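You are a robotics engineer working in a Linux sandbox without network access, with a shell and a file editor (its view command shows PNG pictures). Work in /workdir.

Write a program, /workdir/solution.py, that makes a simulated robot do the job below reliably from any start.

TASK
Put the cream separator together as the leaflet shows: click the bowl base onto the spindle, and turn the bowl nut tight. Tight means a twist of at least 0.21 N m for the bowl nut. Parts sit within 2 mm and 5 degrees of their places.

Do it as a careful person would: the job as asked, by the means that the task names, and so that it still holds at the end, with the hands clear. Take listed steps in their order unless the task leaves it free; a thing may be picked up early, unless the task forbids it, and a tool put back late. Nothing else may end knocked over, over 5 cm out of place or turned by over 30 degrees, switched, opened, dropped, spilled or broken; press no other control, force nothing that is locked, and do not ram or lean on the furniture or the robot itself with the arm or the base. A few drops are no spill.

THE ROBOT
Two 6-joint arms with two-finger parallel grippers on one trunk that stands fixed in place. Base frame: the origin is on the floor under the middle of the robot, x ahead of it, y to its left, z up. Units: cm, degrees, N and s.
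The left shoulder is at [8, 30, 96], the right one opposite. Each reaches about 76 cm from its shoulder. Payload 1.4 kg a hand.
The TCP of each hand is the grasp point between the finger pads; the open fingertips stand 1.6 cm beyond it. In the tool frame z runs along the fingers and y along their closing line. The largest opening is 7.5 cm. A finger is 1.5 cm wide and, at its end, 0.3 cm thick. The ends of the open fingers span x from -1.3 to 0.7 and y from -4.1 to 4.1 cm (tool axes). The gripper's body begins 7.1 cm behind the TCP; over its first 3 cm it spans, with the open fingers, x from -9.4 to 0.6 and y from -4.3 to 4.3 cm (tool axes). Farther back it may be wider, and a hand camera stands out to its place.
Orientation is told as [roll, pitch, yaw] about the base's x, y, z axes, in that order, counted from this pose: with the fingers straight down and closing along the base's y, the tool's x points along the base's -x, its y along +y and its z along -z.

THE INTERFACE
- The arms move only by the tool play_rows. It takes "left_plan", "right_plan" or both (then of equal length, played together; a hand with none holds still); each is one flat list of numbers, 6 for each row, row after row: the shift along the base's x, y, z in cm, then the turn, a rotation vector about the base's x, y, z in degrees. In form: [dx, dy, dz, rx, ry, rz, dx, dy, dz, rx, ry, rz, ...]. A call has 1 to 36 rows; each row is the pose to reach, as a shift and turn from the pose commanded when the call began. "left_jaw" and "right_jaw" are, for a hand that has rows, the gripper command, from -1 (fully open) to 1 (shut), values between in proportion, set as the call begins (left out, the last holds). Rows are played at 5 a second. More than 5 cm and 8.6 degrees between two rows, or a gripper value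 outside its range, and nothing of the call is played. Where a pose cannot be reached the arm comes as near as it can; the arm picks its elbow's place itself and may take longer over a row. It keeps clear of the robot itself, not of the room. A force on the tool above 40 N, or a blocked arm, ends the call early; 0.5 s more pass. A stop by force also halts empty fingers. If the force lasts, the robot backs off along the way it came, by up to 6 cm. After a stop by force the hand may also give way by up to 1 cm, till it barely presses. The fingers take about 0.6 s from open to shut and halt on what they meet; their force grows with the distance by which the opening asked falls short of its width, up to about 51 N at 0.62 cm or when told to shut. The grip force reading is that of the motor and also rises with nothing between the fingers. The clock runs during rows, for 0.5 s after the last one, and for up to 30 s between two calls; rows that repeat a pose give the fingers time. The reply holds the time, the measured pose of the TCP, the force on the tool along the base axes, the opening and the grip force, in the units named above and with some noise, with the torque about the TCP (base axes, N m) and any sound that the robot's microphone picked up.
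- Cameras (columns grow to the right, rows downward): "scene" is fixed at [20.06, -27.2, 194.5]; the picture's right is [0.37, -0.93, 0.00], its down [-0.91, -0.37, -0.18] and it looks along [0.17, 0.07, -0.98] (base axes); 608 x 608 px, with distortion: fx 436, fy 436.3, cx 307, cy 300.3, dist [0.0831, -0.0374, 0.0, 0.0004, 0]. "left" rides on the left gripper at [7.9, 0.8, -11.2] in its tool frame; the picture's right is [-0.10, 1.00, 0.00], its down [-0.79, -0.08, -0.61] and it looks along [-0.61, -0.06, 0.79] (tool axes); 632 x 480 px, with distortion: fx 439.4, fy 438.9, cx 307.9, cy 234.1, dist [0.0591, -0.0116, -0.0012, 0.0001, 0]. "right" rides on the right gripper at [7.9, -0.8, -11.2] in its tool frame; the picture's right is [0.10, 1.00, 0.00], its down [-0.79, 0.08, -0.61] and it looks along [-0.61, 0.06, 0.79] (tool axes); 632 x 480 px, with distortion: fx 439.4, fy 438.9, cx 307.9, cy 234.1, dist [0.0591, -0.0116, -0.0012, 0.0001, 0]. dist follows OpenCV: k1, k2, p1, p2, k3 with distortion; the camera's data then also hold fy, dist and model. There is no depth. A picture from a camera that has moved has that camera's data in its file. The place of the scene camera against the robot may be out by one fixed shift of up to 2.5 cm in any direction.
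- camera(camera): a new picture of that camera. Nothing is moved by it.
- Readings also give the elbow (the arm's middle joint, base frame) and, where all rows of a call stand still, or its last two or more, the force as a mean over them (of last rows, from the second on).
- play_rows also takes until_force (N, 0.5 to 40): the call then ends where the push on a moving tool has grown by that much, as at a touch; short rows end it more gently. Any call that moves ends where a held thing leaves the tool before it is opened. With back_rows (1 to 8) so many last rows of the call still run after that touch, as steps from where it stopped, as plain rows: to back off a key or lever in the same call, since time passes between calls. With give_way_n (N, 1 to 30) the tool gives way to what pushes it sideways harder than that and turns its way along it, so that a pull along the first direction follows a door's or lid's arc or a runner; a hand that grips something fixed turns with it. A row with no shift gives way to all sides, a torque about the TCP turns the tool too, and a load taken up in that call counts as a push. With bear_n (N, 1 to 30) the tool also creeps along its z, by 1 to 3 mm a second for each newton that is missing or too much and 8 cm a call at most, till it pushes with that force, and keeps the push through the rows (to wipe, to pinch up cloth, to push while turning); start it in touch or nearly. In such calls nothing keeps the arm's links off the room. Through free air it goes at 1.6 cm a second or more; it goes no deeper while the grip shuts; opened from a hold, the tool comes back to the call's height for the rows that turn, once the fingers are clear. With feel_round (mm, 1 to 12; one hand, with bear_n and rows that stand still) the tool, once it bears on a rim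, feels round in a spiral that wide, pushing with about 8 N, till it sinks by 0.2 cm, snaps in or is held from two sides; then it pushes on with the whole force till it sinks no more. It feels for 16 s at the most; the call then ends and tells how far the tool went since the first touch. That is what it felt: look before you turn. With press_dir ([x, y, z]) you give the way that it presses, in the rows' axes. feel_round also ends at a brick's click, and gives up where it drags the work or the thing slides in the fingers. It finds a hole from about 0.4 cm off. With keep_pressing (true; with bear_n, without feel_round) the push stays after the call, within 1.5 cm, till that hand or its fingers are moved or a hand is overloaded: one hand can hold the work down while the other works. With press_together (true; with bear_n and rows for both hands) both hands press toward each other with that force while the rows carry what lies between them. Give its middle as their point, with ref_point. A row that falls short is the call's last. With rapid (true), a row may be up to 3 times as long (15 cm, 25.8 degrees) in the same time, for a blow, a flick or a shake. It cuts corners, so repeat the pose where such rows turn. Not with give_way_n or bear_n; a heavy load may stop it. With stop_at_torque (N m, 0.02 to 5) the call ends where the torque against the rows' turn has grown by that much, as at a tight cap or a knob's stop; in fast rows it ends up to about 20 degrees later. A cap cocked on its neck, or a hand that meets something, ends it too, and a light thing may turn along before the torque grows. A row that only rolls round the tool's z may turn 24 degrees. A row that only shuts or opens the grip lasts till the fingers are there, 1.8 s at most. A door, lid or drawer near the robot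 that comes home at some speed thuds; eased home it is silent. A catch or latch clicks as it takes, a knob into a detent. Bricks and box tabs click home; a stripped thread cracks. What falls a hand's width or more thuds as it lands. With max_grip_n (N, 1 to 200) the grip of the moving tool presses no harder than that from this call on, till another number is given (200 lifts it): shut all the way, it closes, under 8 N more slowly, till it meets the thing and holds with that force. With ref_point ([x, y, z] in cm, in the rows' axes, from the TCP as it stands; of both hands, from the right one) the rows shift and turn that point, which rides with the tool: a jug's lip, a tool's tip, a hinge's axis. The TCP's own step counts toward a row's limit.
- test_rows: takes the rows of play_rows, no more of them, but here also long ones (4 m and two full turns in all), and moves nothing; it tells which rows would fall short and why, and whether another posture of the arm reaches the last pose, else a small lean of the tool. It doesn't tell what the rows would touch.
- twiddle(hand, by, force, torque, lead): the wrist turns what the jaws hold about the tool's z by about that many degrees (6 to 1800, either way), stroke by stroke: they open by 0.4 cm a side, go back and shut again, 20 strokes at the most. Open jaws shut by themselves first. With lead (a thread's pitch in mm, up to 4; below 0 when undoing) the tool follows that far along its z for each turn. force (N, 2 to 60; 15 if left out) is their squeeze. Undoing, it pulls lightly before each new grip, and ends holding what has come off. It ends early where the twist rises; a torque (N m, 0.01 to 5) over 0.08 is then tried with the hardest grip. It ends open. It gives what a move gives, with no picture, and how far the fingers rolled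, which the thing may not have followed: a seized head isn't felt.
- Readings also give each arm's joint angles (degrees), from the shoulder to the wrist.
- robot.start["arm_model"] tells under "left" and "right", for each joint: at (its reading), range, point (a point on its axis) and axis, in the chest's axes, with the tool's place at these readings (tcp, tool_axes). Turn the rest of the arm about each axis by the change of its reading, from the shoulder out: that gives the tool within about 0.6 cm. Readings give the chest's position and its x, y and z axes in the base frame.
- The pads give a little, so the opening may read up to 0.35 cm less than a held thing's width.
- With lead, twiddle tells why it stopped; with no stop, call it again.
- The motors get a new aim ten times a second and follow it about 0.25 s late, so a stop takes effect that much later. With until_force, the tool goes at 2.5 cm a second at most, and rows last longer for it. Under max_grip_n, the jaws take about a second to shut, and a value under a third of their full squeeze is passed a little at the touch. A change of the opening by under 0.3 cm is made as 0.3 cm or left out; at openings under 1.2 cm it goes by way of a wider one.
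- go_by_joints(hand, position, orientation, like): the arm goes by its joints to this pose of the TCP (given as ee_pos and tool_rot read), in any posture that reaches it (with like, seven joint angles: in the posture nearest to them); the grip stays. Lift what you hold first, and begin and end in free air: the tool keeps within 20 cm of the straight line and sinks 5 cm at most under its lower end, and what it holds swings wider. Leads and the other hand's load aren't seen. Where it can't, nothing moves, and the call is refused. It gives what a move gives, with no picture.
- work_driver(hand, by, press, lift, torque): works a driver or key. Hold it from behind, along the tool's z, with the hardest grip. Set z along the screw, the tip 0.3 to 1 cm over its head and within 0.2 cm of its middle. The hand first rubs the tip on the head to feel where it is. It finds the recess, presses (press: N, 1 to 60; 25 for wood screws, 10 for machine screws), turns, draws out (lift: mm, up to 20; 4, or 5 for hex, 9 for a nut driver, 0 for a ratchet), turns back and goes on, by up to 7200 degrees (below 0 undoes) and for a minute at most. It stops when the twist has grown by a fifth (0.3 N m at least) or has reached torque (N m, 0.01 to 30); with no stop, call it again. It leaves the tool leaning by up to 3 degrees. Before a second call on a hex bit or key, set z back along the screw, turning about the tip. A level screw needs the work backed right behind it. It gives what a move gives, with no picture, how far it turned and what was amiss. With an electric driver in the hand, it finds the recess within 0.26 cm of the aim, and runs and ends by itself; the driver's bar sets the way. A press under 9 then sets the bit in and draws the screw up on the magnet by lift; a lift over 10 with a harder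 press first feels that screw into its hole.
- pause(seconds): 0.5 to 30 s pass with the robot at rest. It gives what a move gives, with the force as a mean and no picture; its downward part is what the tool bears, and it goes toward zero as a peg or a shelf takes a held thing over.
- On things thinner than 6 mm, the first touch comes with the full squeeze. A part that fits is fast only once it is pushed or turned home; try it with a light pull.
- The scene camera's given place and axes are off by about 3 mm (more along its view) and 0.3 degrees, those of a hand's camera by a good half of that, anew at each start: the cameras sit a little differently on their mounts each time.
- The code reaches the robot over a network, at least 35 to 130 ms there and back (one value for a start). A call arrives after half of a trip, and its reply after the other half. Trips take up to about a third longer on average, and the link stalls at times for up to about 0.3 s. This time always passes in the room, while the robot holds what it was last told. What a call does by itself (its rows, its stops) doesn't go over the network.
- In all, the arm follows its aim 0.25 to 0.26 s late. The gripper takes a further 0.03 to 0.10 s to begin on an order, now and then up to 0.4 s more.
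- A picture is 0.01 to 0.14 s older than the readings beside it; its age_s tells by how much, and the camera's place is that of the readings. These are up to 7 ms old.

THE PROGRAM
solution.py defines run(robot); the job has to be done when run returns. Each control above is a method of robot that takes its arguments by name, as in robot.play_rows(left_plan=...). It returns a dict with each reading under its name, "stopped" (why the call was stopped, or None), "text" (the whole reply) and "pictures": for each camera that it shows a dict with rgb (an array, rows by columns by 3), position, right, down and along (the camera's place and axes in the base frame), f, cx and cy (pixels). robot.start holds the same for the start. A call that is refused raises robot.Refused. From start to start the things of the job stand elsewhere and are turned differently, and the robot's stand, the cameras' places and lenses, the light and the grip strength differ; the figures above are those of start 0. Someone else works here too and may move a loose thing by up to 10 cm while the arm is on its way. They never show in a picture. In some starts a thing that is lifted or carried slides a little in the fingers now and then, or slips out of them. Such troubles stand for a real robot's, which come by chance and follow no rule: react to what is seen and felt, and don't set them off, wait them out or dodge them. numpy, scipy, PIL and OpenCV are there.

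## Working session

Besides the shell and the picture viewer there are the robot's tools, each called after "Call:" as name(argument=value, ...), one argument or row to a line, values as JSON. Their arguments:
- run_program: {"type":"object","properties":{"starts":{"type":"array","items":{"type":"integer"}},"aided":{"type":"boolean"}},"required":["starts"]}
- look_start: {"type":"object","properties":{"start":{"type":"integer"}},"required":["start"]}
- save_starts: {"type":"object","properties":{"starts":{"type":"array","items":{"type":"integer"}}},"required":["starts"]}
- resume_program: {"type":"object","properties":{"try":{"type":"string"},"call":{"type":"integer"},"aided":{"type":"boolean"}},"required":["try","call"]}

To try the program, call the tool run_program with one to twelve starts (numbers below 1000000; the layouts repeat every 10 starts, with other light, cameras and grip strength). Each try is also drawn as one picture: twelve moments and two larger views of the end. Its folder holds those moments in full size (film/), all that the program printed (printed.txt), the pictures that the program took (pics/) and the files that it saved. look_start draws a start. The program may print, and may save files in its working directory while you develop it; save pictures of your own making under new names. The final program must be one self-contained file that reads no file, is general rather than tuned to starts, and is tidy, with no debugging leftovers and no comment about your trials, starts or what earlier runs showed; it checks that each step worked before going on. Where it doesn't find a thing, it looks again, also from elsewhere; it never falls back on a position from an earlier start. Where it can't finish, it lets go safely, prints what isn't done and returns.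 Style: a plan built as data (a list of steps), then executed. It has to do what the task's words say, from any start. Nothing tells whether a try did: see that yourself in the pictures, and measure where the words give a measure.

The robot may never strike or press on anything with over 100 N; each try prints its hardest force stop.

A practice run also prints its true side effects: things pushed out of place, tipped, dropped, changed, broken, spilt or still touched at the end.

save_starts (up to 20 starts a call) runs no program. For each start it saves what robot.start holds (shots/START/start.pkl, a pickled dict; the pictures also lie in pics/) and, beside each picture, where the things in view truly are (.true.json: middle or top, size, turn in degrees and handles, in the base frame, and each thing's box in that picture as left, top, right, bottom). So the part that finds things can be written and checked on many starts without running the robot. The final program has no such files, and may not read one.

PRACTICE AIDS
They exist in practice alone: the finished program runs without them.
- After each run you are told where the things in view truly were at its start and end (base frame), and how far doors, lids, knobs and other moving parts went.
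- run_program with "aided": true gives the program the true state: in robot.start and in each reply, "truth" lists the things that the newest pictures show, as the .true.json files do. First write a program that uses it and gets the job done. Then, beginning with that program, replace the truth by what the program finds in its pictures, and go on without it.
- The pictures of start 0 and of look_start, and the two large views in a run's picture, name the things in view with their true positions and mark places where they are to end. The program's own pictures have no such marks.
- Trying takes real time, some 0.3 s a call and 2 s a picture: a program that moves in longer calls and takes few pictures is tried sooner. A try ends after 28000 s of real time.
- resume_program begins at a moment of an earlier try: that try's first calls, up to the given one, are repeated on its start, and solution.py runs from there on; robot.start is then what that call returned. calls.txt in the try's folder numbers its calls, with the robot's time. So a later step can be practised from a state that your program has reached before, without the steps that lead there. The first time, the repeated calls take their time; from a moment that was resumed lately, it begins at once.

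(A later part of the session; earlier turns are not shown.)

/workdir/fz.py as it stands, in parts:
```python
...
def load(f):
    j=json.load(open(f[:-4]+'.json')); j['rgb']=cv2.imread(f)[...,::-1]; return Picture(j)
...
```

```bash
cd /workdir && cat src/e_world.py
```

```text
# ---------------------------------------------------------------- what is known of the table

WORK_AREA = ((20, -85), (86, 47))
STANDING = np.diag(np.square([.4, .4, .01, .05, .05, 5]))       # the doubt of a part's pose on its level
SITTING = np.diag(np.square([.15, .15, .4, 4, 4, 4]))           # and just after it was let go
JOLT = np.array([.2, .2, .2, .3, .3, .3])                       # and that of a tool whose joints' play has shifted


class Thing:
    """A part or a stand: where the belief has it, and whether it stands there."""
    lie = LEVEL                     # its pose, counted from its place and yaw
    tint = 0.0                      # the share of it that showed its colour on its seat
    handled = False

    def __init__(self, belief, kind):
        self.belief, self.kind, self.shape = belief, kind, SHAPES[kind]
        self.cells = belief.add(np.zeros(4), np.zeros((4, 4)))
        self.standing, self.fitted, self.seen, self.stand = False, False, False, None
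        self.miss = np.zeros(6)     # its shift and turn from its seat, as last measured
        self.failures = []          # the arm and the pitch of each grip that has failed on it

    @property
    def place(self):
        return self.belief.mean[self.cells[:3]]

    @property
    def yaw(self):
        return self.belief.mean[self.cells[3]]

    @property
    def pose(self):
        return upright(self.place, self.yaw) @ self.lie

    @property
    def askew(self):
        return self.lie is not LEVEL

    def put(self, place, yaw, spread, like=None, lie=LEVEL):
        self.belief.set(self.cells, np.append(place, yaw), spread, like and like.cells)
        self.standing, self.lie = True, lie

    def lay(self, pose):
        self.put(pose[:3, 3], 0, [.25, .25, .1, 2], lie=frame(pose[:3, :3], 0 * UP))


class SceneCamera:
    def __init__(self, robot, belief):
        self.robot, self.belief = robot, belief
        self.given = Picture(robot.start["pictures"]["scene"]).pose
        self.cells = belief.add(np.zeros(6), np.diag(np.square([1.3, 1.3, 1.3, .25, .25, .25])))

    def camera_pose(self):
        return nudged(self.given, self.belief.mean[self.cells])

    def camera_rates(self):
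        turns = np.radians(np.cross(self.camera_pose()[:3, 3], np.eye(3)))
        return np.block([[np.eye(3), np.zeros((3, 3))], [turns, np.eye(3)]])

    def snap(self):
        picture = Picture(self.robot.camera(camera="scene")["pictures"]["scene"])
        picture.pose = self.camera_pose()
        return picture


class World:
    """The things on the table, and the cameras that tell where they are."""

    def __init__(self, robot):
        self.belief = Belief()
        self.arms = [Arm(robot, side, self.belief) for side in HANDS]
        self.scene = SceneCamera(robot, self.belief)
        self.things = []
        self.overview = None    # the scene picture from before anything was moved
        self.front = None       # the least x at which parts stood

    @property
    def drive(self):
        return next(thing for thing in self.things if thing.kind == "drive unit")

    def add(self, kind):
        self.things.append(Thing(self.belief, kind))
        return self.things[-1]

    def standing(self, kind=None):
        return [thing for thing in self.things if thing.standing and kind in (None, thing.kind)]

    def bodies(self, *but):
        """The shapes and poses of everything that stands or is held."""
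        held = [(arm.load.shape, arm.pose() @ arm.hold) for arm in self.arms if arm.load and arm.load not in but]
        return held + [(thing.shape, thing.pose) for thing in self.standing() if thing not in but]

    def rates(self, camera, camera_rates, thing, pivot):
        """How each cell of the belief shifts and turns a thing, about a pivot, before a camera."""
        rates = np.zeros((6, len(self.belief.mean)))
        rates[[0, 1, 2, 5], thing.cells] = 1
        shifts, turns = camera_rates[:, :3], camera_rates[:, 3:]
        rates[:, camera.cells] = -np.c_[shifts + np.radians(np.cross(turns, pivot)), turns].T
        return rates

    def outlines(self, picture, things):
        outlines = {}
        for thing in things:
            middle = within(picture.pose, thing.place + UP * thing.shape.height / 2)
            if middle[2] > 3 and (np.abs(middle[:2]) < 0.8 * middle[2] + thing.shape.span).all():
                outlines[thing] = picture.outline(thing.shape, thing.pose, self.bodies(thing))
        return {thing: outline for thing, outline in outlines.items() if len(outline) > 20}

    def line_up(self, picture, camera, things):
        """Moves the belief to where the things roughly show, by the largest group of matches that agree."""
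        belief, camera_rates, sightings = self.belief, camera.camera_rates(), []
        for thing in things:
            middle = thing.place + UP * thing.shape.height / 2
            slopes = (picture.project(middle + 0.01 * np.eye(3)) - picture.project(middle)).T * 100
            rates = slopes @ self.rates(camera, camera_rates, thing, middle)[:3]
            doubt = math.sqrt(np.trace(rates @ belief.cov @ rates.T))
            if doubt > 2.5 and thing.shape.radius:
                shifts, scores = picture.match([(thing.shape, thing.pose)], min(2.5 * doubt + 4, 110), self.bodies(thing))
                for _ in range(3):
                    shift = shifts[scores.argmax()]
                    if scores.max() > SURE:
                        sightings.append((scores.max(), rates, shift, 1.5 * picture.shrink_at(middle)))
                    scores = scores * (length(shifts - shift) > 1.5 * max(thing.shape.radius, 2) * picture.scale(middle))
        sightings.sort(key=lambda sighting: -sighting[0])
        groups = [(0, 0)]
        for seed in range(min(len(sightings), 10)):
            change, cov, worth = np.zeros(len(belief.mean)), belief.cov, 0
            for score, rates, shift, noise in [sightings[seed], *sightings[:seed], *sightings[seed + 1:]]:
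                firmness = np.linalg.inv(rates @ cov @ rates.T + noise ** 2 * np.eye(2))
                miss = shift - rates @ change
                if miss @ firmness @ miss < 14:
                    gain = cov @ rates.T @ firmness
                    change, cov, worth = change + gain @ miss, cov - gain @ rates @ cov, worth + score
            groups.append((worth, change))
        belief.mean = belief.mean + max(groups, key=lambda group: group[0])[1]

    def study(self, picture, camera, trust=1.0, rough=True):
        """Updates the belief by a picture.

        Returns, for each thing in view, the share of its outline on edges, and the share of all outlines.
        """
        belief, prior = self.belief, self.belief.mean.copy()
        picture.pose = camera.camera_pose()
        outlines = self.outlines(picture, self.standing())
        if rough:
            self.line_up(picture, camera, sorted(outlines, key=lambda thing: -len(outlines[thing]))[:10])
        for reach in (6, 4, 3, 2, 2):
            picture.pose, camera_rates = camera.camera_pose(), camera.camera_rates()
            if reach in (6, 3):
                outlines = self.outlines(picture, self.standing())
            info, draw, shares = np.zeros(belief.cov.shape), np.zeros(len(prior)), {}
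            for thing, outline in outlines.items():
                own_info, own_draw, shares[thing] = picture.pull(placed(outline, thing.pose), reach, thing.place)
                if reach > 2 or shares[thing] > 0.3:
                    rates = self.rates(camera, camera_rates, thing, thing.place)
                    info, draw = info + trust * rates.T @ own_info @ rates, draw + trust * rates.T @ own_draw
            cov = np.linalg.solve(np.eye(len(prior)) + belief.cov @ info, belief.cov)
            belief.mean = prior + cov @ (draw + info @ (belief.mean - prior))
        belief.cov = (cov + cov.T) / 2
        return shares, np.average(list(shares.values()), weights=[len(o) for o in outlines.values()]) if shares else 0

    def look(self, arm):
        """Takes and studies a hand's picture. Returns it with the shares of the things' outlines that it bears out."""
        belief = self.belief
        for thing in self.standing():
            belief.blur(thing.cells, [.004, .004, .002, .02])
        picture = arm.snap()
        before = arm.pose()  # DEV
        prior = belief.copy()
        shares, fit = self.study(picture, arm)
        if fit < 0.55 and shares:
            first, (belief.mean, belief.cov) = belief.copy(), map(np.copy, prior)
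            belief.blur(arm.cells[42:48], JOLT)
            other_shares, other_fit = self.study(picture, arm)
            log("  again", fit, other_fit)  # DEV
            if other_fit > fit + 0.08:
                shares, fit = other_shares, other_fit
            else:
                belief.mean, belief.cov = first
        if fit < 0.36:
            log("  picture not matched", dev_shares(shares))  # DEV
            (belief.mean, belief.cov), shares = prior, dict.fromkeys(shares, 0)
        picture.pose = arm.camera_pose()
        arm.matches += fit >= 0.36
        for thing in shares:
            loose = thing.shape.radius and not thing.fitted and thing.kind not in ("drive unit", "peg")
            if loose and shares[thing] < 0.55 and (arm.matches > 2 or fit > 0.55):
                self.follow(picture, thing, shares)
            thing.seen |= shares[thing] > 0.45
        dev_picture(self, picture); log("  look", arm.side, "jump", step_between(before, arm.pose()), dev_shares(shares))  # DEV
        return picture, shares

    def square_drive(self, pictures):
        """Tells the drive unit's yaw: roughly by its crank in the scene picture, then by its foot in the others."""
        drive, self.overview.pose = self.drive, self.scene.camera_pose()
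        yaws = facing(self.overview, drive.shape, upright(drive.place)) + np.linspace(-8, 8, 65)
        sharp = sum(sharpness(picture, drive.shape.blocks[0], drive.place, yaws, self.bodies()) for picture in pictures)
        self.belief.set(drive.cells[3:], yaws[sharp.argmax()] if sharp.any() else yaws.mean(), 0.1)
        log("  drive yaw", yaws.mean(), drive.yaw)  # DEV

    def jog(self, stand):
        """Allows for a stand having been pushed a little, along with those on its board and what waits on them."""
        group = [thing for thing in self.standing() if (thing.stand or thing).kind == stand.kind]
        middle = np.mean([thing.place for thing in group], 0)
        ways = np.zeros((len(self.belief.mean), 3))
        for thing in group:
            x, y, _ = np.radians(thing.place - middle)
            ways[thing.cells] = np.array([[1, 0, -y], [0, 1, x], [0, 0, 0], [0, 0, 1]]) * [.15, .15, .8]
        self.belief.cov += ways @ ways.T

    def follow(self, picture, thing, shares):
        """Looks for a loose thing that shows badly: close to where it was, and for a part then farther round."""
        others = self.bodies(thing)
        if len(picture.outline(thing.shape, thing.pose, others)) < 80:
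            return
        pose, share = picture.measure(thing.shape, thing.pose, others, thing.place, SITTING if thing.askew else STANDING)
        if thing.askew and share > max(0.45, shares[thing] + 0.1):
            log("  nudged askew", thing.kind, step_between(thing.pose, pose), shares[thing], share)  # DEV
            thing.lay(pose)
            shares[thing] = share
        elif share > max(0.55, shares[thing] + 0.15):
            step = step_between(thing.pose, pose)
            log("  nudged", thing.kind, step, shares[thing], share)  # DEV
            for moved in filter(None, (thing, thing.stand)):
                self.belief.mean[moved.cells] += [*step[:2], 0, step[5] * (moved is thing and thing.kind in PARTS)]
                self.belief.blur(moved.cells, [.15, .15, .01, 1.5])
            shares[thing] = share
        elif share < 0.4 and thing.kind in PARTS:
            self.spot(picture, thing, thing.place, shares)

    def taken(self, part, shares):
        """The kinds and places of the other parts, but for those that the shares cast doubt on."""
        return [(other.kind, other.place) for other in self.standing()
                if other is not part and other.kind in PARTS and shares.get(other, 1) > 0.35]

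    def newcomers(self, picture, part):
        """The places, clear of the separator, where a new scene picture shows something like a part."""
        for thing in self.standing():
            if thing.fitted:
                picture.cover(carry(thing.pose, thing.shape.hull()), 3)
        picture.layers.clear()
        low, high = np.array(WORK_AREA) + [[0], [8]]
        return [place for _, place in novelties(self.overview, picture, part.shape)
                if (low < place[:2]).all() and (place[:2] < high).all()]

    def spot(self, picture, part, centre, shares):
        """Searches a hand's picture for a part round a place, and enters it where it shows well."""
        fits = [(None, 0)]
        for level in levels_of(part.kind):
            hits = search(picture, part.kind, level, centre[:2] - 13, centre[:2] + 13)
            for _, place in open_hits(part.shape.radius, hits, self.taken(part, shares))[:2]:
                guess = upright(place, facing(picture, part.shape, upright(place)))
                others = self.bodies(part, part.stand) + group_at(part.kind, place)[1:]
                if len(picture.outline(part.shape, guess, others)) > 50:
                    fits.append(picture.measure(part.shape, guess, others, place, STANDING))
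        pose, share = max(fits, key=lambda fit: fit[1])
        log("  spot", part.kind, part.place, pose is not None and pose[:3, 3], share)  # DEV
        if share > 0.58 or share > 0.42 and not part.handled and length(pose[:3, 3] - part.place) < 1:
            self.enter(picture, part, pose[:3, 3], 0.4)
            shares[part] = share

    def spot_askew(self, pictures, part, place):
        """Searches the hands' pictures for a part that lies anyhow near a place, and enters it where it shows well."""
        shape, others, fits = part.shape, self.bodies(part), []
        skin = shape.surface(shape.radius / 5)[:, 0]
        for guess in attitudes(pictures, shape, place)[:14]:
            guess = guess @ upright(0 * UP, facing(pictures[0], shape, guess))
            pose, share = measure_jointly(pictures, shape, guess, others)
            gaps = clearance(spheres_at(carry(pose, skin), 0.0)[:, None], others)
            tint = np.mean([picture.tint(shape, pose, others) for picture in pictures])
            log("   askew", round(share, 2), "tint", tint, "gap", gaps.min(), (gaps < 0.05).mean(), shape.middle(pose), tilt_of(pose), bearing(pose[:, 2]))  # DEV
            if -0.5 < gaps.min() < 1 and (gaps < 0.05).mean() < 0.5:
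                fits.append((pose, share * min(1, 0.6 + tint)))
        pose, share = max(fits, key=lambda fit: fit[1], default=(None, 0))
        log("  spot askew", part.kind, place, share, pose is not None and (shape.middle(pose), tilt_of(pose), bearing(pose[:, 2])), (DEV.get("truth") or {}).get(part.kind))  # DEV
        if share > 0.5:
            part.stand, part.seen = None, True
            part.lay(pose)
            if tilt_of(pose) < 6 and pose[2, 3] < TABLE + 0.3:
                part.put(np.append(pose[:2, 3], TABLE), bearing(pose[:, 0]), [.25, .25, .03, 2])

    def enter(self, picture, part, place, spread):
        """Takes a part, and the stand that it waits on, into the belief where a picture shows it."""
        part.put(place, facing(picture, part.shape, upright(place)), [spread, spread, .03, 4])
        kind, height = STANDS.get(part.kind, (None, 0))
        if kind and place[2] > TABLE + height / 2:
            foot = place - UP * height
            known = [stand for stand in self.standing(kind) if length(stand.place - foot) < 3]
            part.stand = known[0] if known else part.stand or self.add(kind)
            yaw = 0 if SHAPES[kind].radius else facing(picture, SHAPES[kind], upright(foot))
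            part.stand.put(foot, yaw, [.06, .06, .03, 4], part)
        else:
            part.stand = None

    def lift_for(self, part, pose):
        """How far a part at a pose has to rise to be well above all that lies under or within it."""
        middle, lowest = part.shape.middle(pose), carry(pose, part.shape.hull())[:, 2].min()
        return max(other.place[2] + other.shape.height + 1 - lowest if length((other.place - middle)[:2])
                   < max(part.shape.radius, other.shape.radius) else 0 for other in self.standing() if other is not part)
```

```bash
cd /workdir && ls runs | tail -12; d=$(ls -d runs/040*124*); ls $d | head; cat $d/printed.txt | head -40; grep -n -i "left the\|thud\|heard" $d/calls.txt | head; sed -n 380,410p $d/calls.txt | cut -c1-220
```

```text
038_start107
039_start107
040_start115
040_start116
040_start117
040_start118
040_start119
040_start120
040_start121
040_start122
040_start123
040_start124
calls.txt
film
film.png
pics
printed.txt
solution.py
Trying again, as stopped in row 12 (right hand): the held thing left the tool; the commanded pose is now the measured one.
Trying again, as the bowl hood is not to be found.
Trying again, as the bowl hood is not to be found.
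Trying again, as the bowl hood is not to be found.
Trying again, as the bowl hood is not to be found.
Trying again, as the bowl hood is not to be found.
Trying again, as the bowl hood is not to be found.
Stopped, as the bowl hood is not to be found. Not done: bowl hood, bowl nut, bowl guard, skim spout, cream spout, float chamber, milk float, milk tank, tank stopper.
380 876.1 s camera
381 888.7 s play_rows
382 888.8 s camera
383 891.0 s play_rows
384 891.1 s camera
385 894.0 s play_rows
386 894.1 s camera
387 898.3 s play_rows
388 898.4 s camera
389 912.4 s play_rows
390 912.5 s camera
391 916.0 s play_rows
392 916.1 s camera
393 920.6 s play_rows
394 920.7 s camera
395 936.8 s play_rows
396 936.9 s camera
397 940.3 s play_rows
398 940.4 s camera
399 944.4 s play_rows
400 944.5 s camera
401 947.7 s play_rows
402 947.8 s camera
403 951.8 s play_rows
404 951.9 s camera
405 956.2 s play_rows
406 956.3 s camera
407 965.2 s play_rows
408 965.3 s camera
409 974.1 s play_rows
410 981.9 s play_rows
```

```bash
cd /workdir && cat src/f_plan.py
```

```text
# ---------------------------------------------------------------- grips, sites and routes

@dataclass
class Grip:
    """How a part is held."""
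    width: float            # of what lies between the pads
    low: float              # the fingers' lowest corner above the part's foot
    depth: float            # where along the fingers the part touches them
    aside: float = 0        # from the part's axis to the wall that is pinched
    gap: float = 0.9        # beside each finger on the way in
    slack: float = 0.45     # beside each finger when it lets go
    force: float = 200
    pitch: float = 40       # the tool's lean that suits best
    swing: float = 0        # and its yaw, from the line out of the shoulder
    sag: float = 0          # how far the part's weight bends it toward the fingers, unknown to the joints
    wobble: float = 1.5     # how far it may lean sideways between the pads
    rise: float = 0         # how far the tool rises to be clear of a part that lies askew
    waist: float = 0        # the height on such a part's axis at which it is held
    offset: tuple = (0, 0)  # from its foot to there, ahead and to the left of the tool

    def opening(self, room):
        return min(self.width + 2 * room, FULL_OPENING)

    def headroom(self, part):
        """How far the tool rises from the part to be clear of it."""
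        return self.rise or max(part.shape.height - self.low + 1.5, 3.0)

    def tool(self, place, yaw, pitch, side=0):
        """The tool's pose on a part whose foot is at the place."""
        axes = pitched(place, yaw, pitch)[:3, :3]
        shift = axes @ [-0.1, side * self.aside, -self.depth]
        shift[2] = self.low - min(axes[2] @ [x, 0, 1.6] for x in (FINGER_BACK, FINGER_SECTIONS[0, 1]))
        return frame(axes, place + shift + spin(UP * yaw)[:, :2] @ self.offset)


GRIPS = {
    "bowl base": Grip(1.6, 4.5, 0, pitch=30),
    "bowl seal": Grip(.39, -.15, 1.2, aside=2.945, gap=.65, slack=.3, force=15, pitch=55),
    "milk distributor": Grip(2.36, 2.6, .3),
    "cone disc": Grip(4.96, -.75, .6, force=15, wobble=7),
    "top disc": Grip(3.08, 1.45, .8),
    "bowl hood": Grip(6.26, 2.2, .3),
    "bowl nut": Grip(3.18, .32, 1, slack=.7),
    "bowl guard": Grip(.36, 3.9, .7, aside=4.86, gap=.7, slack=.55),
    "skim spout": Grip(.28, 1.05, .9, aside=5.33, gap=.6, slack=.55),
    "cream spout": Grip(.28, 1.05, .9, aside=5.33, gap=.6, slack=.55),
    "float chamber": Grip(6.3, 2.3, .5),
    "milk float": Grip(1.4, 1.1, 1, gap=.7, slack=.3, force=25, pitch=35),
    "milk tank": Grip(.42, 4.0, .2, aside=6.69, gap=.8, slack=.6, pitch=30, sag=.11),
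    "tank stopper": Grip(2.22, 6.0, .7, pitch=45),
}
# Where a part that lies askew can be held: the width there and the height on its axis.
WAISTS = {
    "bowl base": [(1.6, 4.5), (1.6, 7)],
    "bowl seal": [(.39, .2)],
    "milk distributor": [(2.36, 3.6)],
    "cone disc": [(4.96, .2)],
    "top disc": [(3.08, 2.3), (4.96, .2)],
    "bowl hood": [(6.26, 2.8), (3.98, 6.3)],
    "bowl nut": [(3.18, .62)],
    "bowl guard": [(.36, 4.8)],
    "skim spout": [(.28, 2)],
    "cream spout": [(.28, 2)],
    "float chamber": [(6.3, 3.4)],
    "milk float": [(1.4, 1.6), (5.18, .35)],
    "milk tank": [(.42, 5.2)],
    "tank stopper": [(2.22, 7.1)],
}
RELEASES = np.arange(-45, 71, 5)                    # the tool's pitches at which such a part may be set down
SEAL_PUSH = Grip(5.6, .5, .9, gap=0)                # a fingertip on either side of the seal
STOPPER_PUSH = Grip(.6, 8.1, 1.1, gap=0, pitch=50)  # both fingertips on its knob
SPOUT_HOOK = Grip(1.5, 1.45, 5.4, gap=0, pitch=55)  # both fingertips behind a spout's near wall


@dataclass
class Site:
    """A place for a part, counted from another thing."""
    anchor: Thing
    height: float               # of the part's foot above the table
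    hover: float                # the height above that from which it is lowered
    mouth: float = 0            # the height above it at which it first has to fit
    drop: float = 0             # the height above it at which the fingers have to let go
    within: float = 0.25        # how closely it has to be lined up
    offset: tuple = (0, 0)
    yaw: float = 0
    hidden: bool = False        # whether the part goes out of sight on its way down
    unguided: bool = False      # whether nothing centres it there

    @property
    def stand(self):
        return None if self.anchor.kind in PARTS else self.anchor

    @property
    def place(self):
        return np.append(self.anchor.place[:2] + self.offset, TABLE + self.height)


@dataclass
class Leg:
    """One arm's move of a part to a site."""
    grip: Grip
    arm: Arm
    pitch: float
    side: int
    heading: float              # the tool's yaw less the part's
    site: Site = None
    yaw: float = 0              # the part's at the site
    cost: float = 0
    lie: np.ndarray = None      # how the part is tipped there, if at all

    def tool(self, height, out=0, left=0):
        """The tool's pose that has the part at a height above the site, and so far outward and to the left of it."""
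        shift = spin(UP * self.arm.azimuth(self.site.place)) @ [out, left - self.side * self.grip.sag, height]
        pose = upright(self.site.place + shift, self.yaw)
        return (pose if self.lie is None else pose @ self.lie) @ np.linalg.inv(self.arm.hold)


def stand_site(stand, kind):
    height = STANDS[kind][1]
    top = stand.shape.height - height
    return Site(stand, height, top + 1.9, top, within=0.07 if kind == "tank stopper" else 0.09)


def table_site(anchor, place):
    return Site(anchor, 0, 2.5, offset=(place - anchor.place)[:2])


def room_for(world, part, poses):
    """Which of these poses on the table keep a part, and its way up from there, clear of the others."""
    points = np.concatenate([carry(raised(poses, height), part.shape.hull()) for height in (0.6, 3, 5.5)], -2)
    return clearance(spheres_at(points, 0.0), world.bodies(part)) > 0.55


def effort(arm, tools, rise, opening, bodies):
    """How awkward each tool pose is among some bodies, with a rise above it; infinite where it cannot be taken."""
    ways_up = np.stack([raised(tools, height) for height in (0, rise / 2, rise + 2.5)], 1)
    joints, reached = arm.reaches(ways_up)
    costs, joints = np.full(len(tools), math.inf), joints[reached.all(1)]
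    if len(joints):
        fingers = clearance(finger_spheres(ways_up[reached.all(1)], opening), bodies).min(1)
        body = clearance(arm.body_spheres(joints), bodies).min(1)
        cramp = np.maximum(joints[..., 2] - 135, 46 - joints[..., 2]).max(1, initial=0)
        cost = (cramp / 10) ** 2 + 4 * np.maximum(0.5 - fingers, 0) + np.maximum(2.5 - body, 0)
        costs[reached.all(1)] = np.where((fingers > 0.03) & (body > 0.3), cost, math.inf)
    return costs


def holds(world, part, grip, pose, rise, room, leeway=15):
    """The ways to hold a part at a pose, with a rise above it free: {way: (cost, heading)}.

    A way is an arm, a pitch within the leeway, a side and, for a part that is not round, the heading.
    """
    place, yaw = pose[:3, 3], bearing(pose[:, 0])
    pitches, found = [pitch for pitch in range(20, 75, 5) if abs(pitch - grip.pitch) <= leeway], {}
    for arm in [arm for arm in world.arms if arm.distance(place) < 80]:
        swing = 65 if part.shape.blocks else 45
        headings = [h for h in range(-180, 180, 10) if abs(wrap(yaw + h - arm.azimuth(place) - grip.swing)) < swing]
        ways = list(itertools.product(pitches, (1, -1) if grip.aside else (0,), headings))
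        tools = np.array([grip.tool(place, yaw + heading, pitch, side) for pitch, side, heading in ways])
        costs = effort(arm, tools, rise, grip.opening(room), world.bodies(part) + [(part.shape, pose)])
        for (pitch, side, heading), tool, cost in zip(ways, tools, costs):
            swung = wrap(yaw + heading - arm.azimuth(tool[:3, 3]) - grip.swing)
            cost += ((pitch - grip.pitch) / 15) ** 2 + (swung / 30) ** 2 + part.failures.count((arm, pitch))
            way = (arm, pitch, side, heading if part.shape.blocks else None)
            if cost < found.get(way, (math.inf,))[0]:
                found[way] = (cost, heading)
    return found


def best_hold(world, part, grip, pose):
    """The arm, the tool's yaw and the pitch that suit best to work on a part where it is."""
    ways = holds(world, part, grip, pose, 2.5, grip.gap)
    if not ways:
        raise Trouble(f"no hand gets at the {part.kind}")
    (arm, pitch, _, _), (_, heading) = min(ways.items(), key=lambda way: way[1][0])
    return arm, bearing(pose[:, 0]) + heading, pitch


def best_leg(grip, starts, ends, site, yaw):
    """The cheapest leg between the holds at two places, or None."""
    legs = [Leg(grip, *way[:3], starts[way][1], site, yaw + ends[way][1] - starts[way][1], starts[way][0] + ends[way][0])
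            for way in starts if way in ends]
    return min(legs, key=lambda leg: leg.cost, default=None)


def empty_stands(world, part):
    """The sites on empty stands of a part's kind that both arms reach best."""
    taken = [other.stand for other in world.standing()]
    stands = world.standing(STANDS[part.kind][0]) if part.kind in STANDS else []
    empty = [stand for stand in stands if stand.seen and stand not in taken]
    empty.sort(key=lambda stand: max(arm.distance(stand.place) for arm in world.arms))
    return [stand_site(stand, part.kind) for stand in empty[:3]]


def empty_spots(world, part, arms=None, reach=56):
    """The roomiest sites on the table within the reach of some arms, or of both."""
    others = [(other.shape, other.pose) for other in world.standing() if other is not part]
    spots = np.array([(world.front + x, y, TABLE + 30) for x in range(2, 25, 2) for y in range(-60, 40, 2)])
    angles = np.linspace(0, 2 * math.pi, 16, False)
    disc = np.vstack([turned((part.shape.radius * share, -29.4), angles) for share in (0.5, 1)])
    gaps = np.min([shape.clearance(within(pose, spots[:, None] + disc)).min(1) for shape, pose in others]
                  + [length((spots - shape.middle(pose))[:, :2]) - shape.radius for shape, pose in others], 0)
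    far = np.max([arm.distance(spots) for arm in arms or world.arms], 0)
    merit = np.where(gaps > 1.2, np.minimum(gaps, 5) - 0.5 * np.maximum(far - reach, 0), -math.inf)
    sites = []
    while len(sites) < 3 and merit.max() > -math.inf:
        spot = spots[merit.argmax()]
        sites.append(table_site(world.drive, spot))
        merit[length(spots - spot) < 7] = -math.inf
    return sites


def plan_leg(world, part, seat, leeway):
    """The next leg of a part's way to its seat: straight there, or to a resting site for another grip."""
    grip = GRIPS[part.kind]
    if grip.low < 0 and part.place[2] < TABLE + 1:
        grip = replace(grip, low=.06, depth=.9)
    rise = grip.headroom(part)
    starts = holds(world, part, grip, part.pose, max(rise, world.lift_for(part, part.pose)), grip.gap, leeway)
    ends = holds(world, part, grip, upright(seat.place + seat.drop * UP, seat.yaw),
                 max(seat.hover - seat.drop, rise - 2.5), grip.slack, leeway)
    direct = best_leg(grip, starts, ends, seat, seat.yaw)
    choices = [(direct.cost, direct)] if direct else []
    for site in (empty_stands(world, part) or empty_spots(world, part)) if starts else ():
        if choices and min(cost for cost, _ in choices) < 4.5:
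            break
        for yaw in range(-180, 180, 30) if part.shape.blocks else (0,):
            pose = upright(site.place, yaw)
            if site.height or room_for(world, part, pose):
                middles = holds(world, part, grip, pose, max(site.hover, rise), grip.gap, leeway)
                first, second = best_leg(grip, starts, middles, site, yaw), best_leg(grip, middles, ends, seat, 0)
                if first and second:
                    choices.append((first.cost + second.cost + 3, first))
    log("  plan", part.kind, part.place, len(starts), len(ends), "direct", direct and round(direct.cost, 1), [round(c, 1) for c, _ in choices])  # DEV
    return min(choices, key=lambda choice: choice[0])[1] if choices else None


def releases(arm, shape, holds):
    """For each hold of a part and each pitch: how badly it would be set down, and how far it would have to drop."""
    tools = pitched(0 * UP, 0, RELEASES)
    poses = tools @ holds[..., None, :, :]
    floor = np.minimum(clearance(finger_spheres(raised(tools, TABLE), 0), []) - 0.1,
                       clearance(arm.hand_spheres(raised(tools, TABLE)), []) - 0.5)
    drops, leans = np.maximum(carry(poses, shape.hull())[..., 2].min(-1) - floor, 0), tilt_of(poses)
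    costs = (leans / 22) ** 2 + 2 * drops + np.abs(RELEASES - 20) / 60
    return np.where((drops > 0) & (leans > shape.tipping() / 2), math.inf, costs), drops


def rolling(arm, pitch):
    """The poses of the part in the hand and of the tool while it is set down at a pitch and rolled up to stand.

    It turns between the pads on the way, and ends at the origin. It is dragged while it is on its edge, for friction
    to turn it. A slender part ends in its usual hold.
    """
    shape, poses = arm.load.shape, [pitched(0 * UP, 0, pitch) @ arm.hold]
    lean, rest = bearing(poses[0][[2, 0], 2]), shape.tipping() / 3
    turn = np.clip(lean, -rest, rest) - lean
    count = round(abs(turn) / 5)
    for _ in range(count):
        points = carry(poses[-1], shape.hull())
        drag = 0.25 * np.sign(turn) * (tilt_of(poses[-1]) > 65)
        poses.append(swayed(poses[-1], points[points[:, 2].argmin()], [drag, 0, 0, 0, turn / count, 0]))
    pitches = np.linspace(pitch, np.clip(np.clip(pitch, -15, 35), pitch - 2 * count, pitch + 2 * count), len(poses))
    if shape.slender:
        pitches = np.append([pitch] * len(poses), np.linspace(pitch, GRIPS[arm.load.kind].pitch, 14))
    poses = np.array(poses + poses[-1:] * (len(pitches) - len(poses)))
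    poses[:, :2, 3] -= poses[-1, :2, 3]
    poses = raised(poses, -carry(poses, shape.hull())[..., 2].min(-1))
    axes = pitched(0 * UP, 0, pitches)[:, :3, :3]
    tools = frame(axes, carry(poses, within(arm.hold, arm.pads[None]))[:, 0] - axes @ arm.pads)
    free = 1 + np.cumprod(clearance(finger_spheres(raised(tools[1:], TABLE), 0), []) > 0.1).sum()
    return poses[:free], tools[:free]


def askew_grips(part):
    """The grips with a level closing line on a part that lies askew: (grip, side, heading, cost)."""
    usual, axis, top = GRIPS[part.kind], part.pose[:3, 2], carry(part.pose, part.shape.hull())[:, 2].max()
    for (width, height), yaw in itertools.product(WAISTS[part.kind], bearing(axis) + np.arange(0, 360, 15)):
        ahead, left, _ = spin(UP * yaw).T
        skew, outward = abs(left @ axis), left - axis * (left @ axis)
        for side in () if skew > (0.6 if usual.aside else 0.27) else (1, -1) if usual.aside else (0,):
            waist = axis * height + side * usual.aside * (outward / length(outward) - left)
            for under in (1.0, 0.55, 0.15):
                grip = replace(usual, width=width, low=waist[2] - under, depth=.9, slack=usual.gap, wobble=7, sag=0,
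                               rise=top - part.place[2] - waist[2] + 3, waist=height,
                               offset=(waist @ ahead, waist @ left))
                yield grip, side, yaw - part.yaw, 15 * skew + 10 * (1 - under) ** 2


def plan_pick_up(world, part):
    """The hold on a part that lies askew from which it is best stood up, or None."""
    ways = [(*way, pitch) for way in askew_grips(part) for pitch in range(-30, 70, 10)]
    tools = np.array([grip.tool(part.place, part.yaw + heading, pitch, side) for grip, side, heading, _, pitch in ways])
    legs, bodies = [], world.bodies()
    for width in {way[0].width for way in ways}:
        chosen = np.array([i for i, way in enumerate(ways) if way[0].width == width])
        grip, rise = ways[chosen[0]][0], max(ways[i][0].rise for i in chosen)
        for height in np.arange(0, rise, 0.8):
            chosen = chosen[clearance(finger_spheres(raised(tools[chosen], height), grip.opening(grip.gap)), bodies) > 0]
        for arm in world.arms if len(chosen) else ():
            costs = effort(arm, tools[chosen], max(rise, world.lift_for(part, part.pose)), grip.opening(grip.gap), bodies)
            costs += releases(arm, part.shape, np.linalg.inv(tools[chosen]) @ part.pose)[0].min(1)
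            for (held, side, heading, own, pitch), cost in zip((ways[i] for i in chosen), costs):
                cost += own + 2 * part.failures.count((arm, pitch))
                legs.append(Leg(held, arm, pitch, side, heading, cost=cost))
    log("  pick up", part.kind, len(ways), sum(leg.cost < math.inf for leg in legs), min([leg.cost for leg in legs], default=None))  # DEV
    return min((leg for leg in legs if leg.cost < math.inf), key=lambda leg: leg.cost, default=None)


def plan_set_down(world, leg):
    """The rest of a leg that sets the part in the hand down on the table, or a slender one into its stand."""
    arm, part = leg.arm, leg.arm.load
    costs, drops = releases(arm, part.shape, arm.hold)
    spots, choices = empty_spots(world, part, [arm], 46), []
    for cost, drop, pitch in sorted(zip(costs, drops, RELEASES)):
        if cost >= min((choice.cost for choice in choices), default=math.inf):
            break
        poses, tools = rolling(arm, pitch)
        sites = [replace(spot, drop=drop, hover=drop + 2) for spot in spots]
        if part.shape.slender and tilt_of(poses[0]) < 4 and pitch > 25:
            sites, poses, tools = empty_stands(world, part), LEVEL[None], np.linalg.inv(arm.hold)[None]
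        for site in sites:
            swings = np.arange(-120, 121, 15)
            places = upright(site.place + site.drop * UP, arm.azimuth(site.place) + swings)
            totals = cost + np.abs(swings) / 120
            for end in {0, len(poses) - 1}:
                totals += effort(arm, places @ tools[end], site.hover - site.drop, leg.grip.opening(leg.grip.slack),
                                 world.bodies(part)) / 2
                totals[~room_for(world, part, places @ poses[end]) & (not site.stand)] = math.inf
            if totals.min() < math.inf:
                choices.append(replace(leg, site=site, yaw=bearing(places[totals.argmin(), :, 0]), cost=totals.min(),
                                       pitch=pitch, lie=poses[0]))
    if not choices:
        raise Trouble(f"there is no room to set the {part.kind} down")
    return min(choices, key=lambda choice: choice.cost)


def viewpoint(world, part, place, aside=0):
    """The arm and the joints for the best view, from so many degrees aside, of a place where a part may be; or None."""
    ways = np.array(list(itertools.product((0, -30, 30), (0, 15, 30, 45), (16, 20, 25, 30, 36))))
    bodies, views = world.bodies(), []
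    for arm in world.arms:
        axes = pitched(place, arm.azimuth(place) + aside + ways[:, 0], ways[:, 1])[:, :3, :3]
        ahead = arm.mount[:3, 3] + np.outer(ways[:, 2], [-0.37, 0, 0.93])
        tools = frame(axes, place - (axes @ ahead[..., None])[..., 0])
        joints, reached = arm.reaches(tools)
        free = reached & (clearance(arm.spheres(joints), bodies) > 3)
        for way, tool, angles in zip(ways[free], tools[free], joints[free]):
            hidden = not in_sight(place[None] + UP, (tool @ arm.mount)[:3, 3], world.bodies(part))[0]
            views.append((np.abs(way - [0, 0, 21]) @ [0.1, 0.3, 1] + 30 * hidden, arm, angles))
    return min(views, key=lambda view: view[0])[1:] if views else None


def route(world, arm, goal):
    """Joint stations from where the arm is to a goal that keep the arm and its load clear of everything."""
    def via(joints, height, reach=math.inf, swing=0):
        pose = arm.pose(joints + swing * np.eye(6)[0])
        pose[2, 3] = max(pose[2, 3], height)
        out = (pose[:3, 3] - arm.chain.pivots[0]) * [1, 1, 0]
        pose[:3, 3] -= out * max(0, 1 - reach / length(out))
        return arm.chain.solve(pose @ np.linalg.inv(arm.fingers), joints, arm.flaws)[0]

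    def candidates():
        yield [start, goal]
        for swing, height in itertools.product((0, 6, -6), range(84, 117, 4)):
            up, over = via(start, height, swing=swing), via(goal, height)
            yield [start, up, over, goal]
            for reach in () if swing else (44, 35):
                yield [start, up, via(start, height, reach), via(goal, height, reach), over, goal]

    def shortfalls(stations):
        """By how much a way lacks the room that is wished for, and the room that is needed."""
        path = np.vstack([start, arm.ramp(stations, 2.0)])
        gaps = clearance(arm.spheres(path), bodies)
        gone = np.append(0, np.cumsum(length(np.diff(arm.pose(path)[:, :3, 3], axis=0))))
        wished = np.minimum(gaps[0] + 0.2 * gone, gaps[-1] + 0.2 * (gone[-1] - gone))
        return (np.minimum(wished, 2.5) - gaps).max(), (np.minimum(wished - 0.5, 0.4) - gaps).max()

    start, bodies, tried = arm.wish, world.bodies(arm.load) + [TRUNK], []
    for stations in candidates():
        lack, harm = shortfalls(stations)
        if harm <= 0:
            tried.append((lack, stations))
        if lack < 0.15:
            break
    if not tried:
        raise Trouble("there is no free way for the arm")
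    log("  route", len(tried), min(lack for lack, _ in tried))  # DEV
    return min(tried, key=lambda attempt: attempt[0])[1]
```

```bash
cd /workdir && cat replay.py tape.py | head -60; d=runs/040_start124; sed -n 1,3p $d/calls.txt; ls $d/pics | wc -l; ls $d/pics | sed -n 1,6p; ls $d/film; grep -v -E "camera$|play_rows$" $d/calls.txt | head -20
```

```text
# replays a dev run's recorded replies through the present code (perception only)
import sys,os,json,glob,pickle,main
from main import *
from tape import tape
class Done(Exception): pass
class Refused(Exception): pass
def start_of(run):
    d=glob.glob(f'/workdir/runs/{run}*')[0]; s=int(d.split('start')[-1])
    return pickle.load(open(f'/workdir/shots/{s}/start.pkl','rb'))
class Tape:
    Refused=Refused
    def __init__(s,run,last=10**9): s.t=tape(run); s.start=start_of(run); s.last=last
    def __getattr__(s,name):
        def call(**k):
            n,nm,kw,r=next(s.t); DEV['calls']=n
            if n>s.last or nm!=name: raise Done((n,nm,name))
            return r
        return call
import pickle,glob,sys
def tape(run):
    f=open(glob.glob(f'/workdir/runs/{run}*/tape.pkl')[0],'rb')
    while True:
        try: yield pickle.load(f)
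        except EOFError: return
if __name__=='__main__':
    for n,name,kw,r in tape(sys.argv[1]):
        if str(n) in sys.argv[2:]: print(n,name,{k:(len(v)//6 if isinstance(v,list) and 'plan' in k else v) for k,v in kw.items()},r['stopped'],'\n'.join(l for l in r['text'].splitlines() if not l.startswith(('left','chest'))))
1 3.5 s play_rows
2 6.9 s play_rows
3 7.0 s camera
672
000_left.json
000_left.png
000_right.json
000_right.png
000_scene.json
000_scene.png
00_0s.png
01_63s.png
02_154s.png
03_250s.png
04_514s.png
05_802s.png
06_1044s.png
07_1299s.png
08_1653s.png
09_1999s.png
10_2464s.png
11_2601s.png
109 256.4 s go_by_joints
350 802.4 s go_by_joints
```

View /workdir/runs/040_start124/film.png

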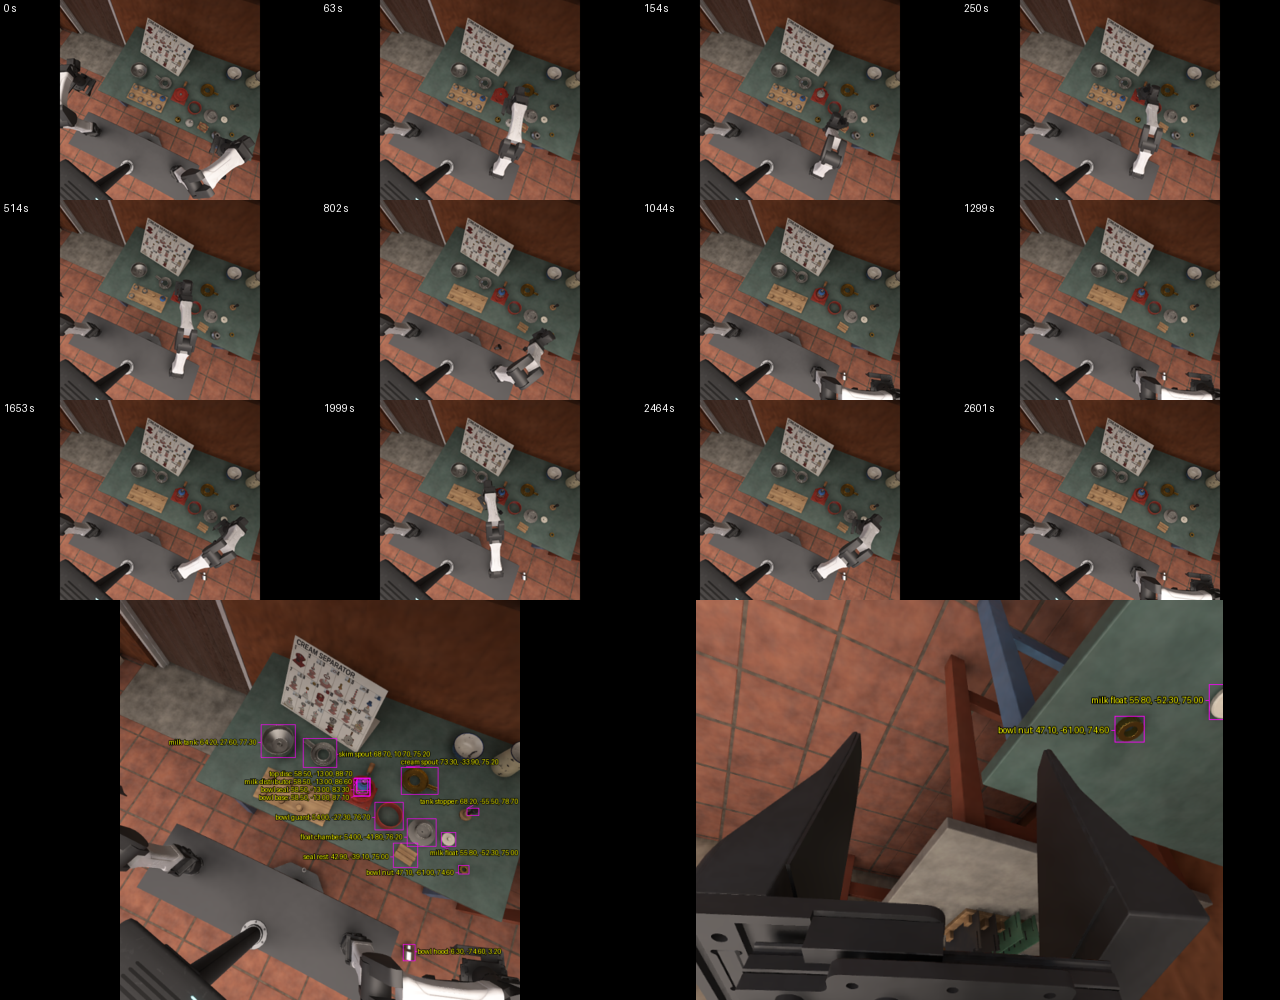

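```bash
cd /workdir && d=runs/040_start124; sed -n 336,356p $d/calls.txt; ls $d/pics | grep png | sed -n 150,175p | tr '\n' ' '; python3 - <<'E'
import json,glob
for f in sorted(glob.glob('/workdir/runs/040_start124/pics/*_right.json'))[140:175]:
    j=json.load(open(f)); print(f.split('/')[-1], j.get('position'), j.get('along'))
E
```

```text
336 769.2 s camera
337 772.1 s play_rows
338 778.0 s play_rows
339 780.2 s play_rows
340 780.3 s camera
341 783.2 s play_rows
342 785.6 s play_rows
343 788.0 s play_rows
344 790.4 s play_rows
345 790.5 s camera
346 794.1 s play_rows
347 797.3 s play_rows
348 798.7 s play_rows
349 801.6 s play_rows
350 802.4 s go_by_joints
351 803.6 s play_rows
352 805.0 s play_rows
353 807.5 s play_rows
354 807.6 s camera
355 811.9 s play_rows
356 812.0 s camera
506_left.png 508_left.png 510_left.png 513_right.png 515_right.png 517_right.png 520_right.png 522_right.png 524_right.png 526_right.png 528_right.png 530_right.png 532_right.png 534_right.png 536_right.png 538_right.png 541_right.png 545_left.png 547_left.png 551_right.png 555_left.png 557_left.png 561_right.png 563_scene.png 565_left.png 567_left.png 580_right.json [49.23, 0.74, 85.06] [0.9332, 0.3514, -0.0748]
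596_right.json [34.09, -45.03, 92.14] [0.5579, -0.3081, -0.7706]
598_right.json [34.0, -44.98, 93.0] [0.5552, -0.3058, -0.7734]
600_right.json [38.12, -42.15, 92.89] [0.2568, -0.6108, -0.7489]
602_right.json [33.11, -50.09, 93.63] [0.605, 0.1082, -0.7888]
604_right.json [39.38, -18.06, 98.84] [0.8898, 0.304, -0.3403]
606_right.json [40.34, -4.63, 98.79] [0.8896, -0.3179, -0.3276]
608_right.json [47.67, -29.29, 99.23] [0.4842, 0.7884, -0.3795]
611_right.json [36.54, -63.52, 86.27] [0.6333, -0.6963, -0.3379]
613_right.json [49.07, -60.84, 84.24] [0.8068, -0.5851, -0.0821]
615_right.json [40.57, -48.62, 92.08] [0.5557, -0.3054, -0.7733]
617_right.json [48.85, -45.13, 89.27] [0.8838, -0.3233, -0.3385]
619_right.json [37.38, -29.95, 96.87] [0.6374, -0.004, -0.7705]
621_right.json [51.15, -29.7, 86.44] [0.9423, -0.0029, -0.3346]
623_right.json [40.9, -16.43, 97.16] [0.3273, 0.527, -0.7843]
633_right.json [47.52, 0.96, 84.47] [0.8106, 0.5809, -0.0736]
643_right.json [34.05, -45.17, 92.21] [0.5613, -0.3084, -0.768]
664_right.json [19.04, -69.82, 90.01] [0.2553, -0.7807, -0.5704]
666_right.json [19.19, -70.01, 91.25] [0.2537, -0.7838, -0.5668]
668_right.json [27.68, -70.48, 90.9] [-0.2839, -0.7829, -0.5535]
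670_right.json [12.48, -74.73, 91.46] [0.6715, -0.4305, -0.6031]
672_right.json [34.17, -45.13, 92.09] [0.5645, -0.3096, -0.7652]
675_right.json [33.94, -45.0, 93.15] [0.5552, -0.3036, -0.7744]
677_right.json [38.22, -42.32, 92.88] [0.2584, -0.6137, -0.746]
679_right.json [33.09, -50.11, 93.61] [0.6052, 0.1101, -0.7883]
681_right.json [39.47, -18.24, 98.95] [0.8883, 0.3031, -0.3452]
683_right.json [40.36, -4.82, 98.68] [0.8914, -0.3153, -0.3253]
685_right.json [47.63, -29.27, 99.17] [0.4871, 0.7846, -0.3837]
687_right.json [36.61, -63.35, 86.29] [0.6345, -0.6972, -0.3337]
689_right.json [49.07, -60.53, 84.06] [0.8067, -0.5855, -0.0797]
691_right.json [40.57, -48.45, 92.27] [0.5598, -0.3086, -0.769]
693_right.json [48.91, -45.24, 89.44] [0.8826, -0.3233, -0.3413]
695_right.json [37.16, -30.0, 97.14] [0.6377, -0.0034, -0.7704]
697_right.json [51.12, -29.61, 86.54] [0.9413, -0.0033, -0.3374]
699_right.json [41.01, -16.31, 97.16] [0.3247, 0.5262, -0.786]
```

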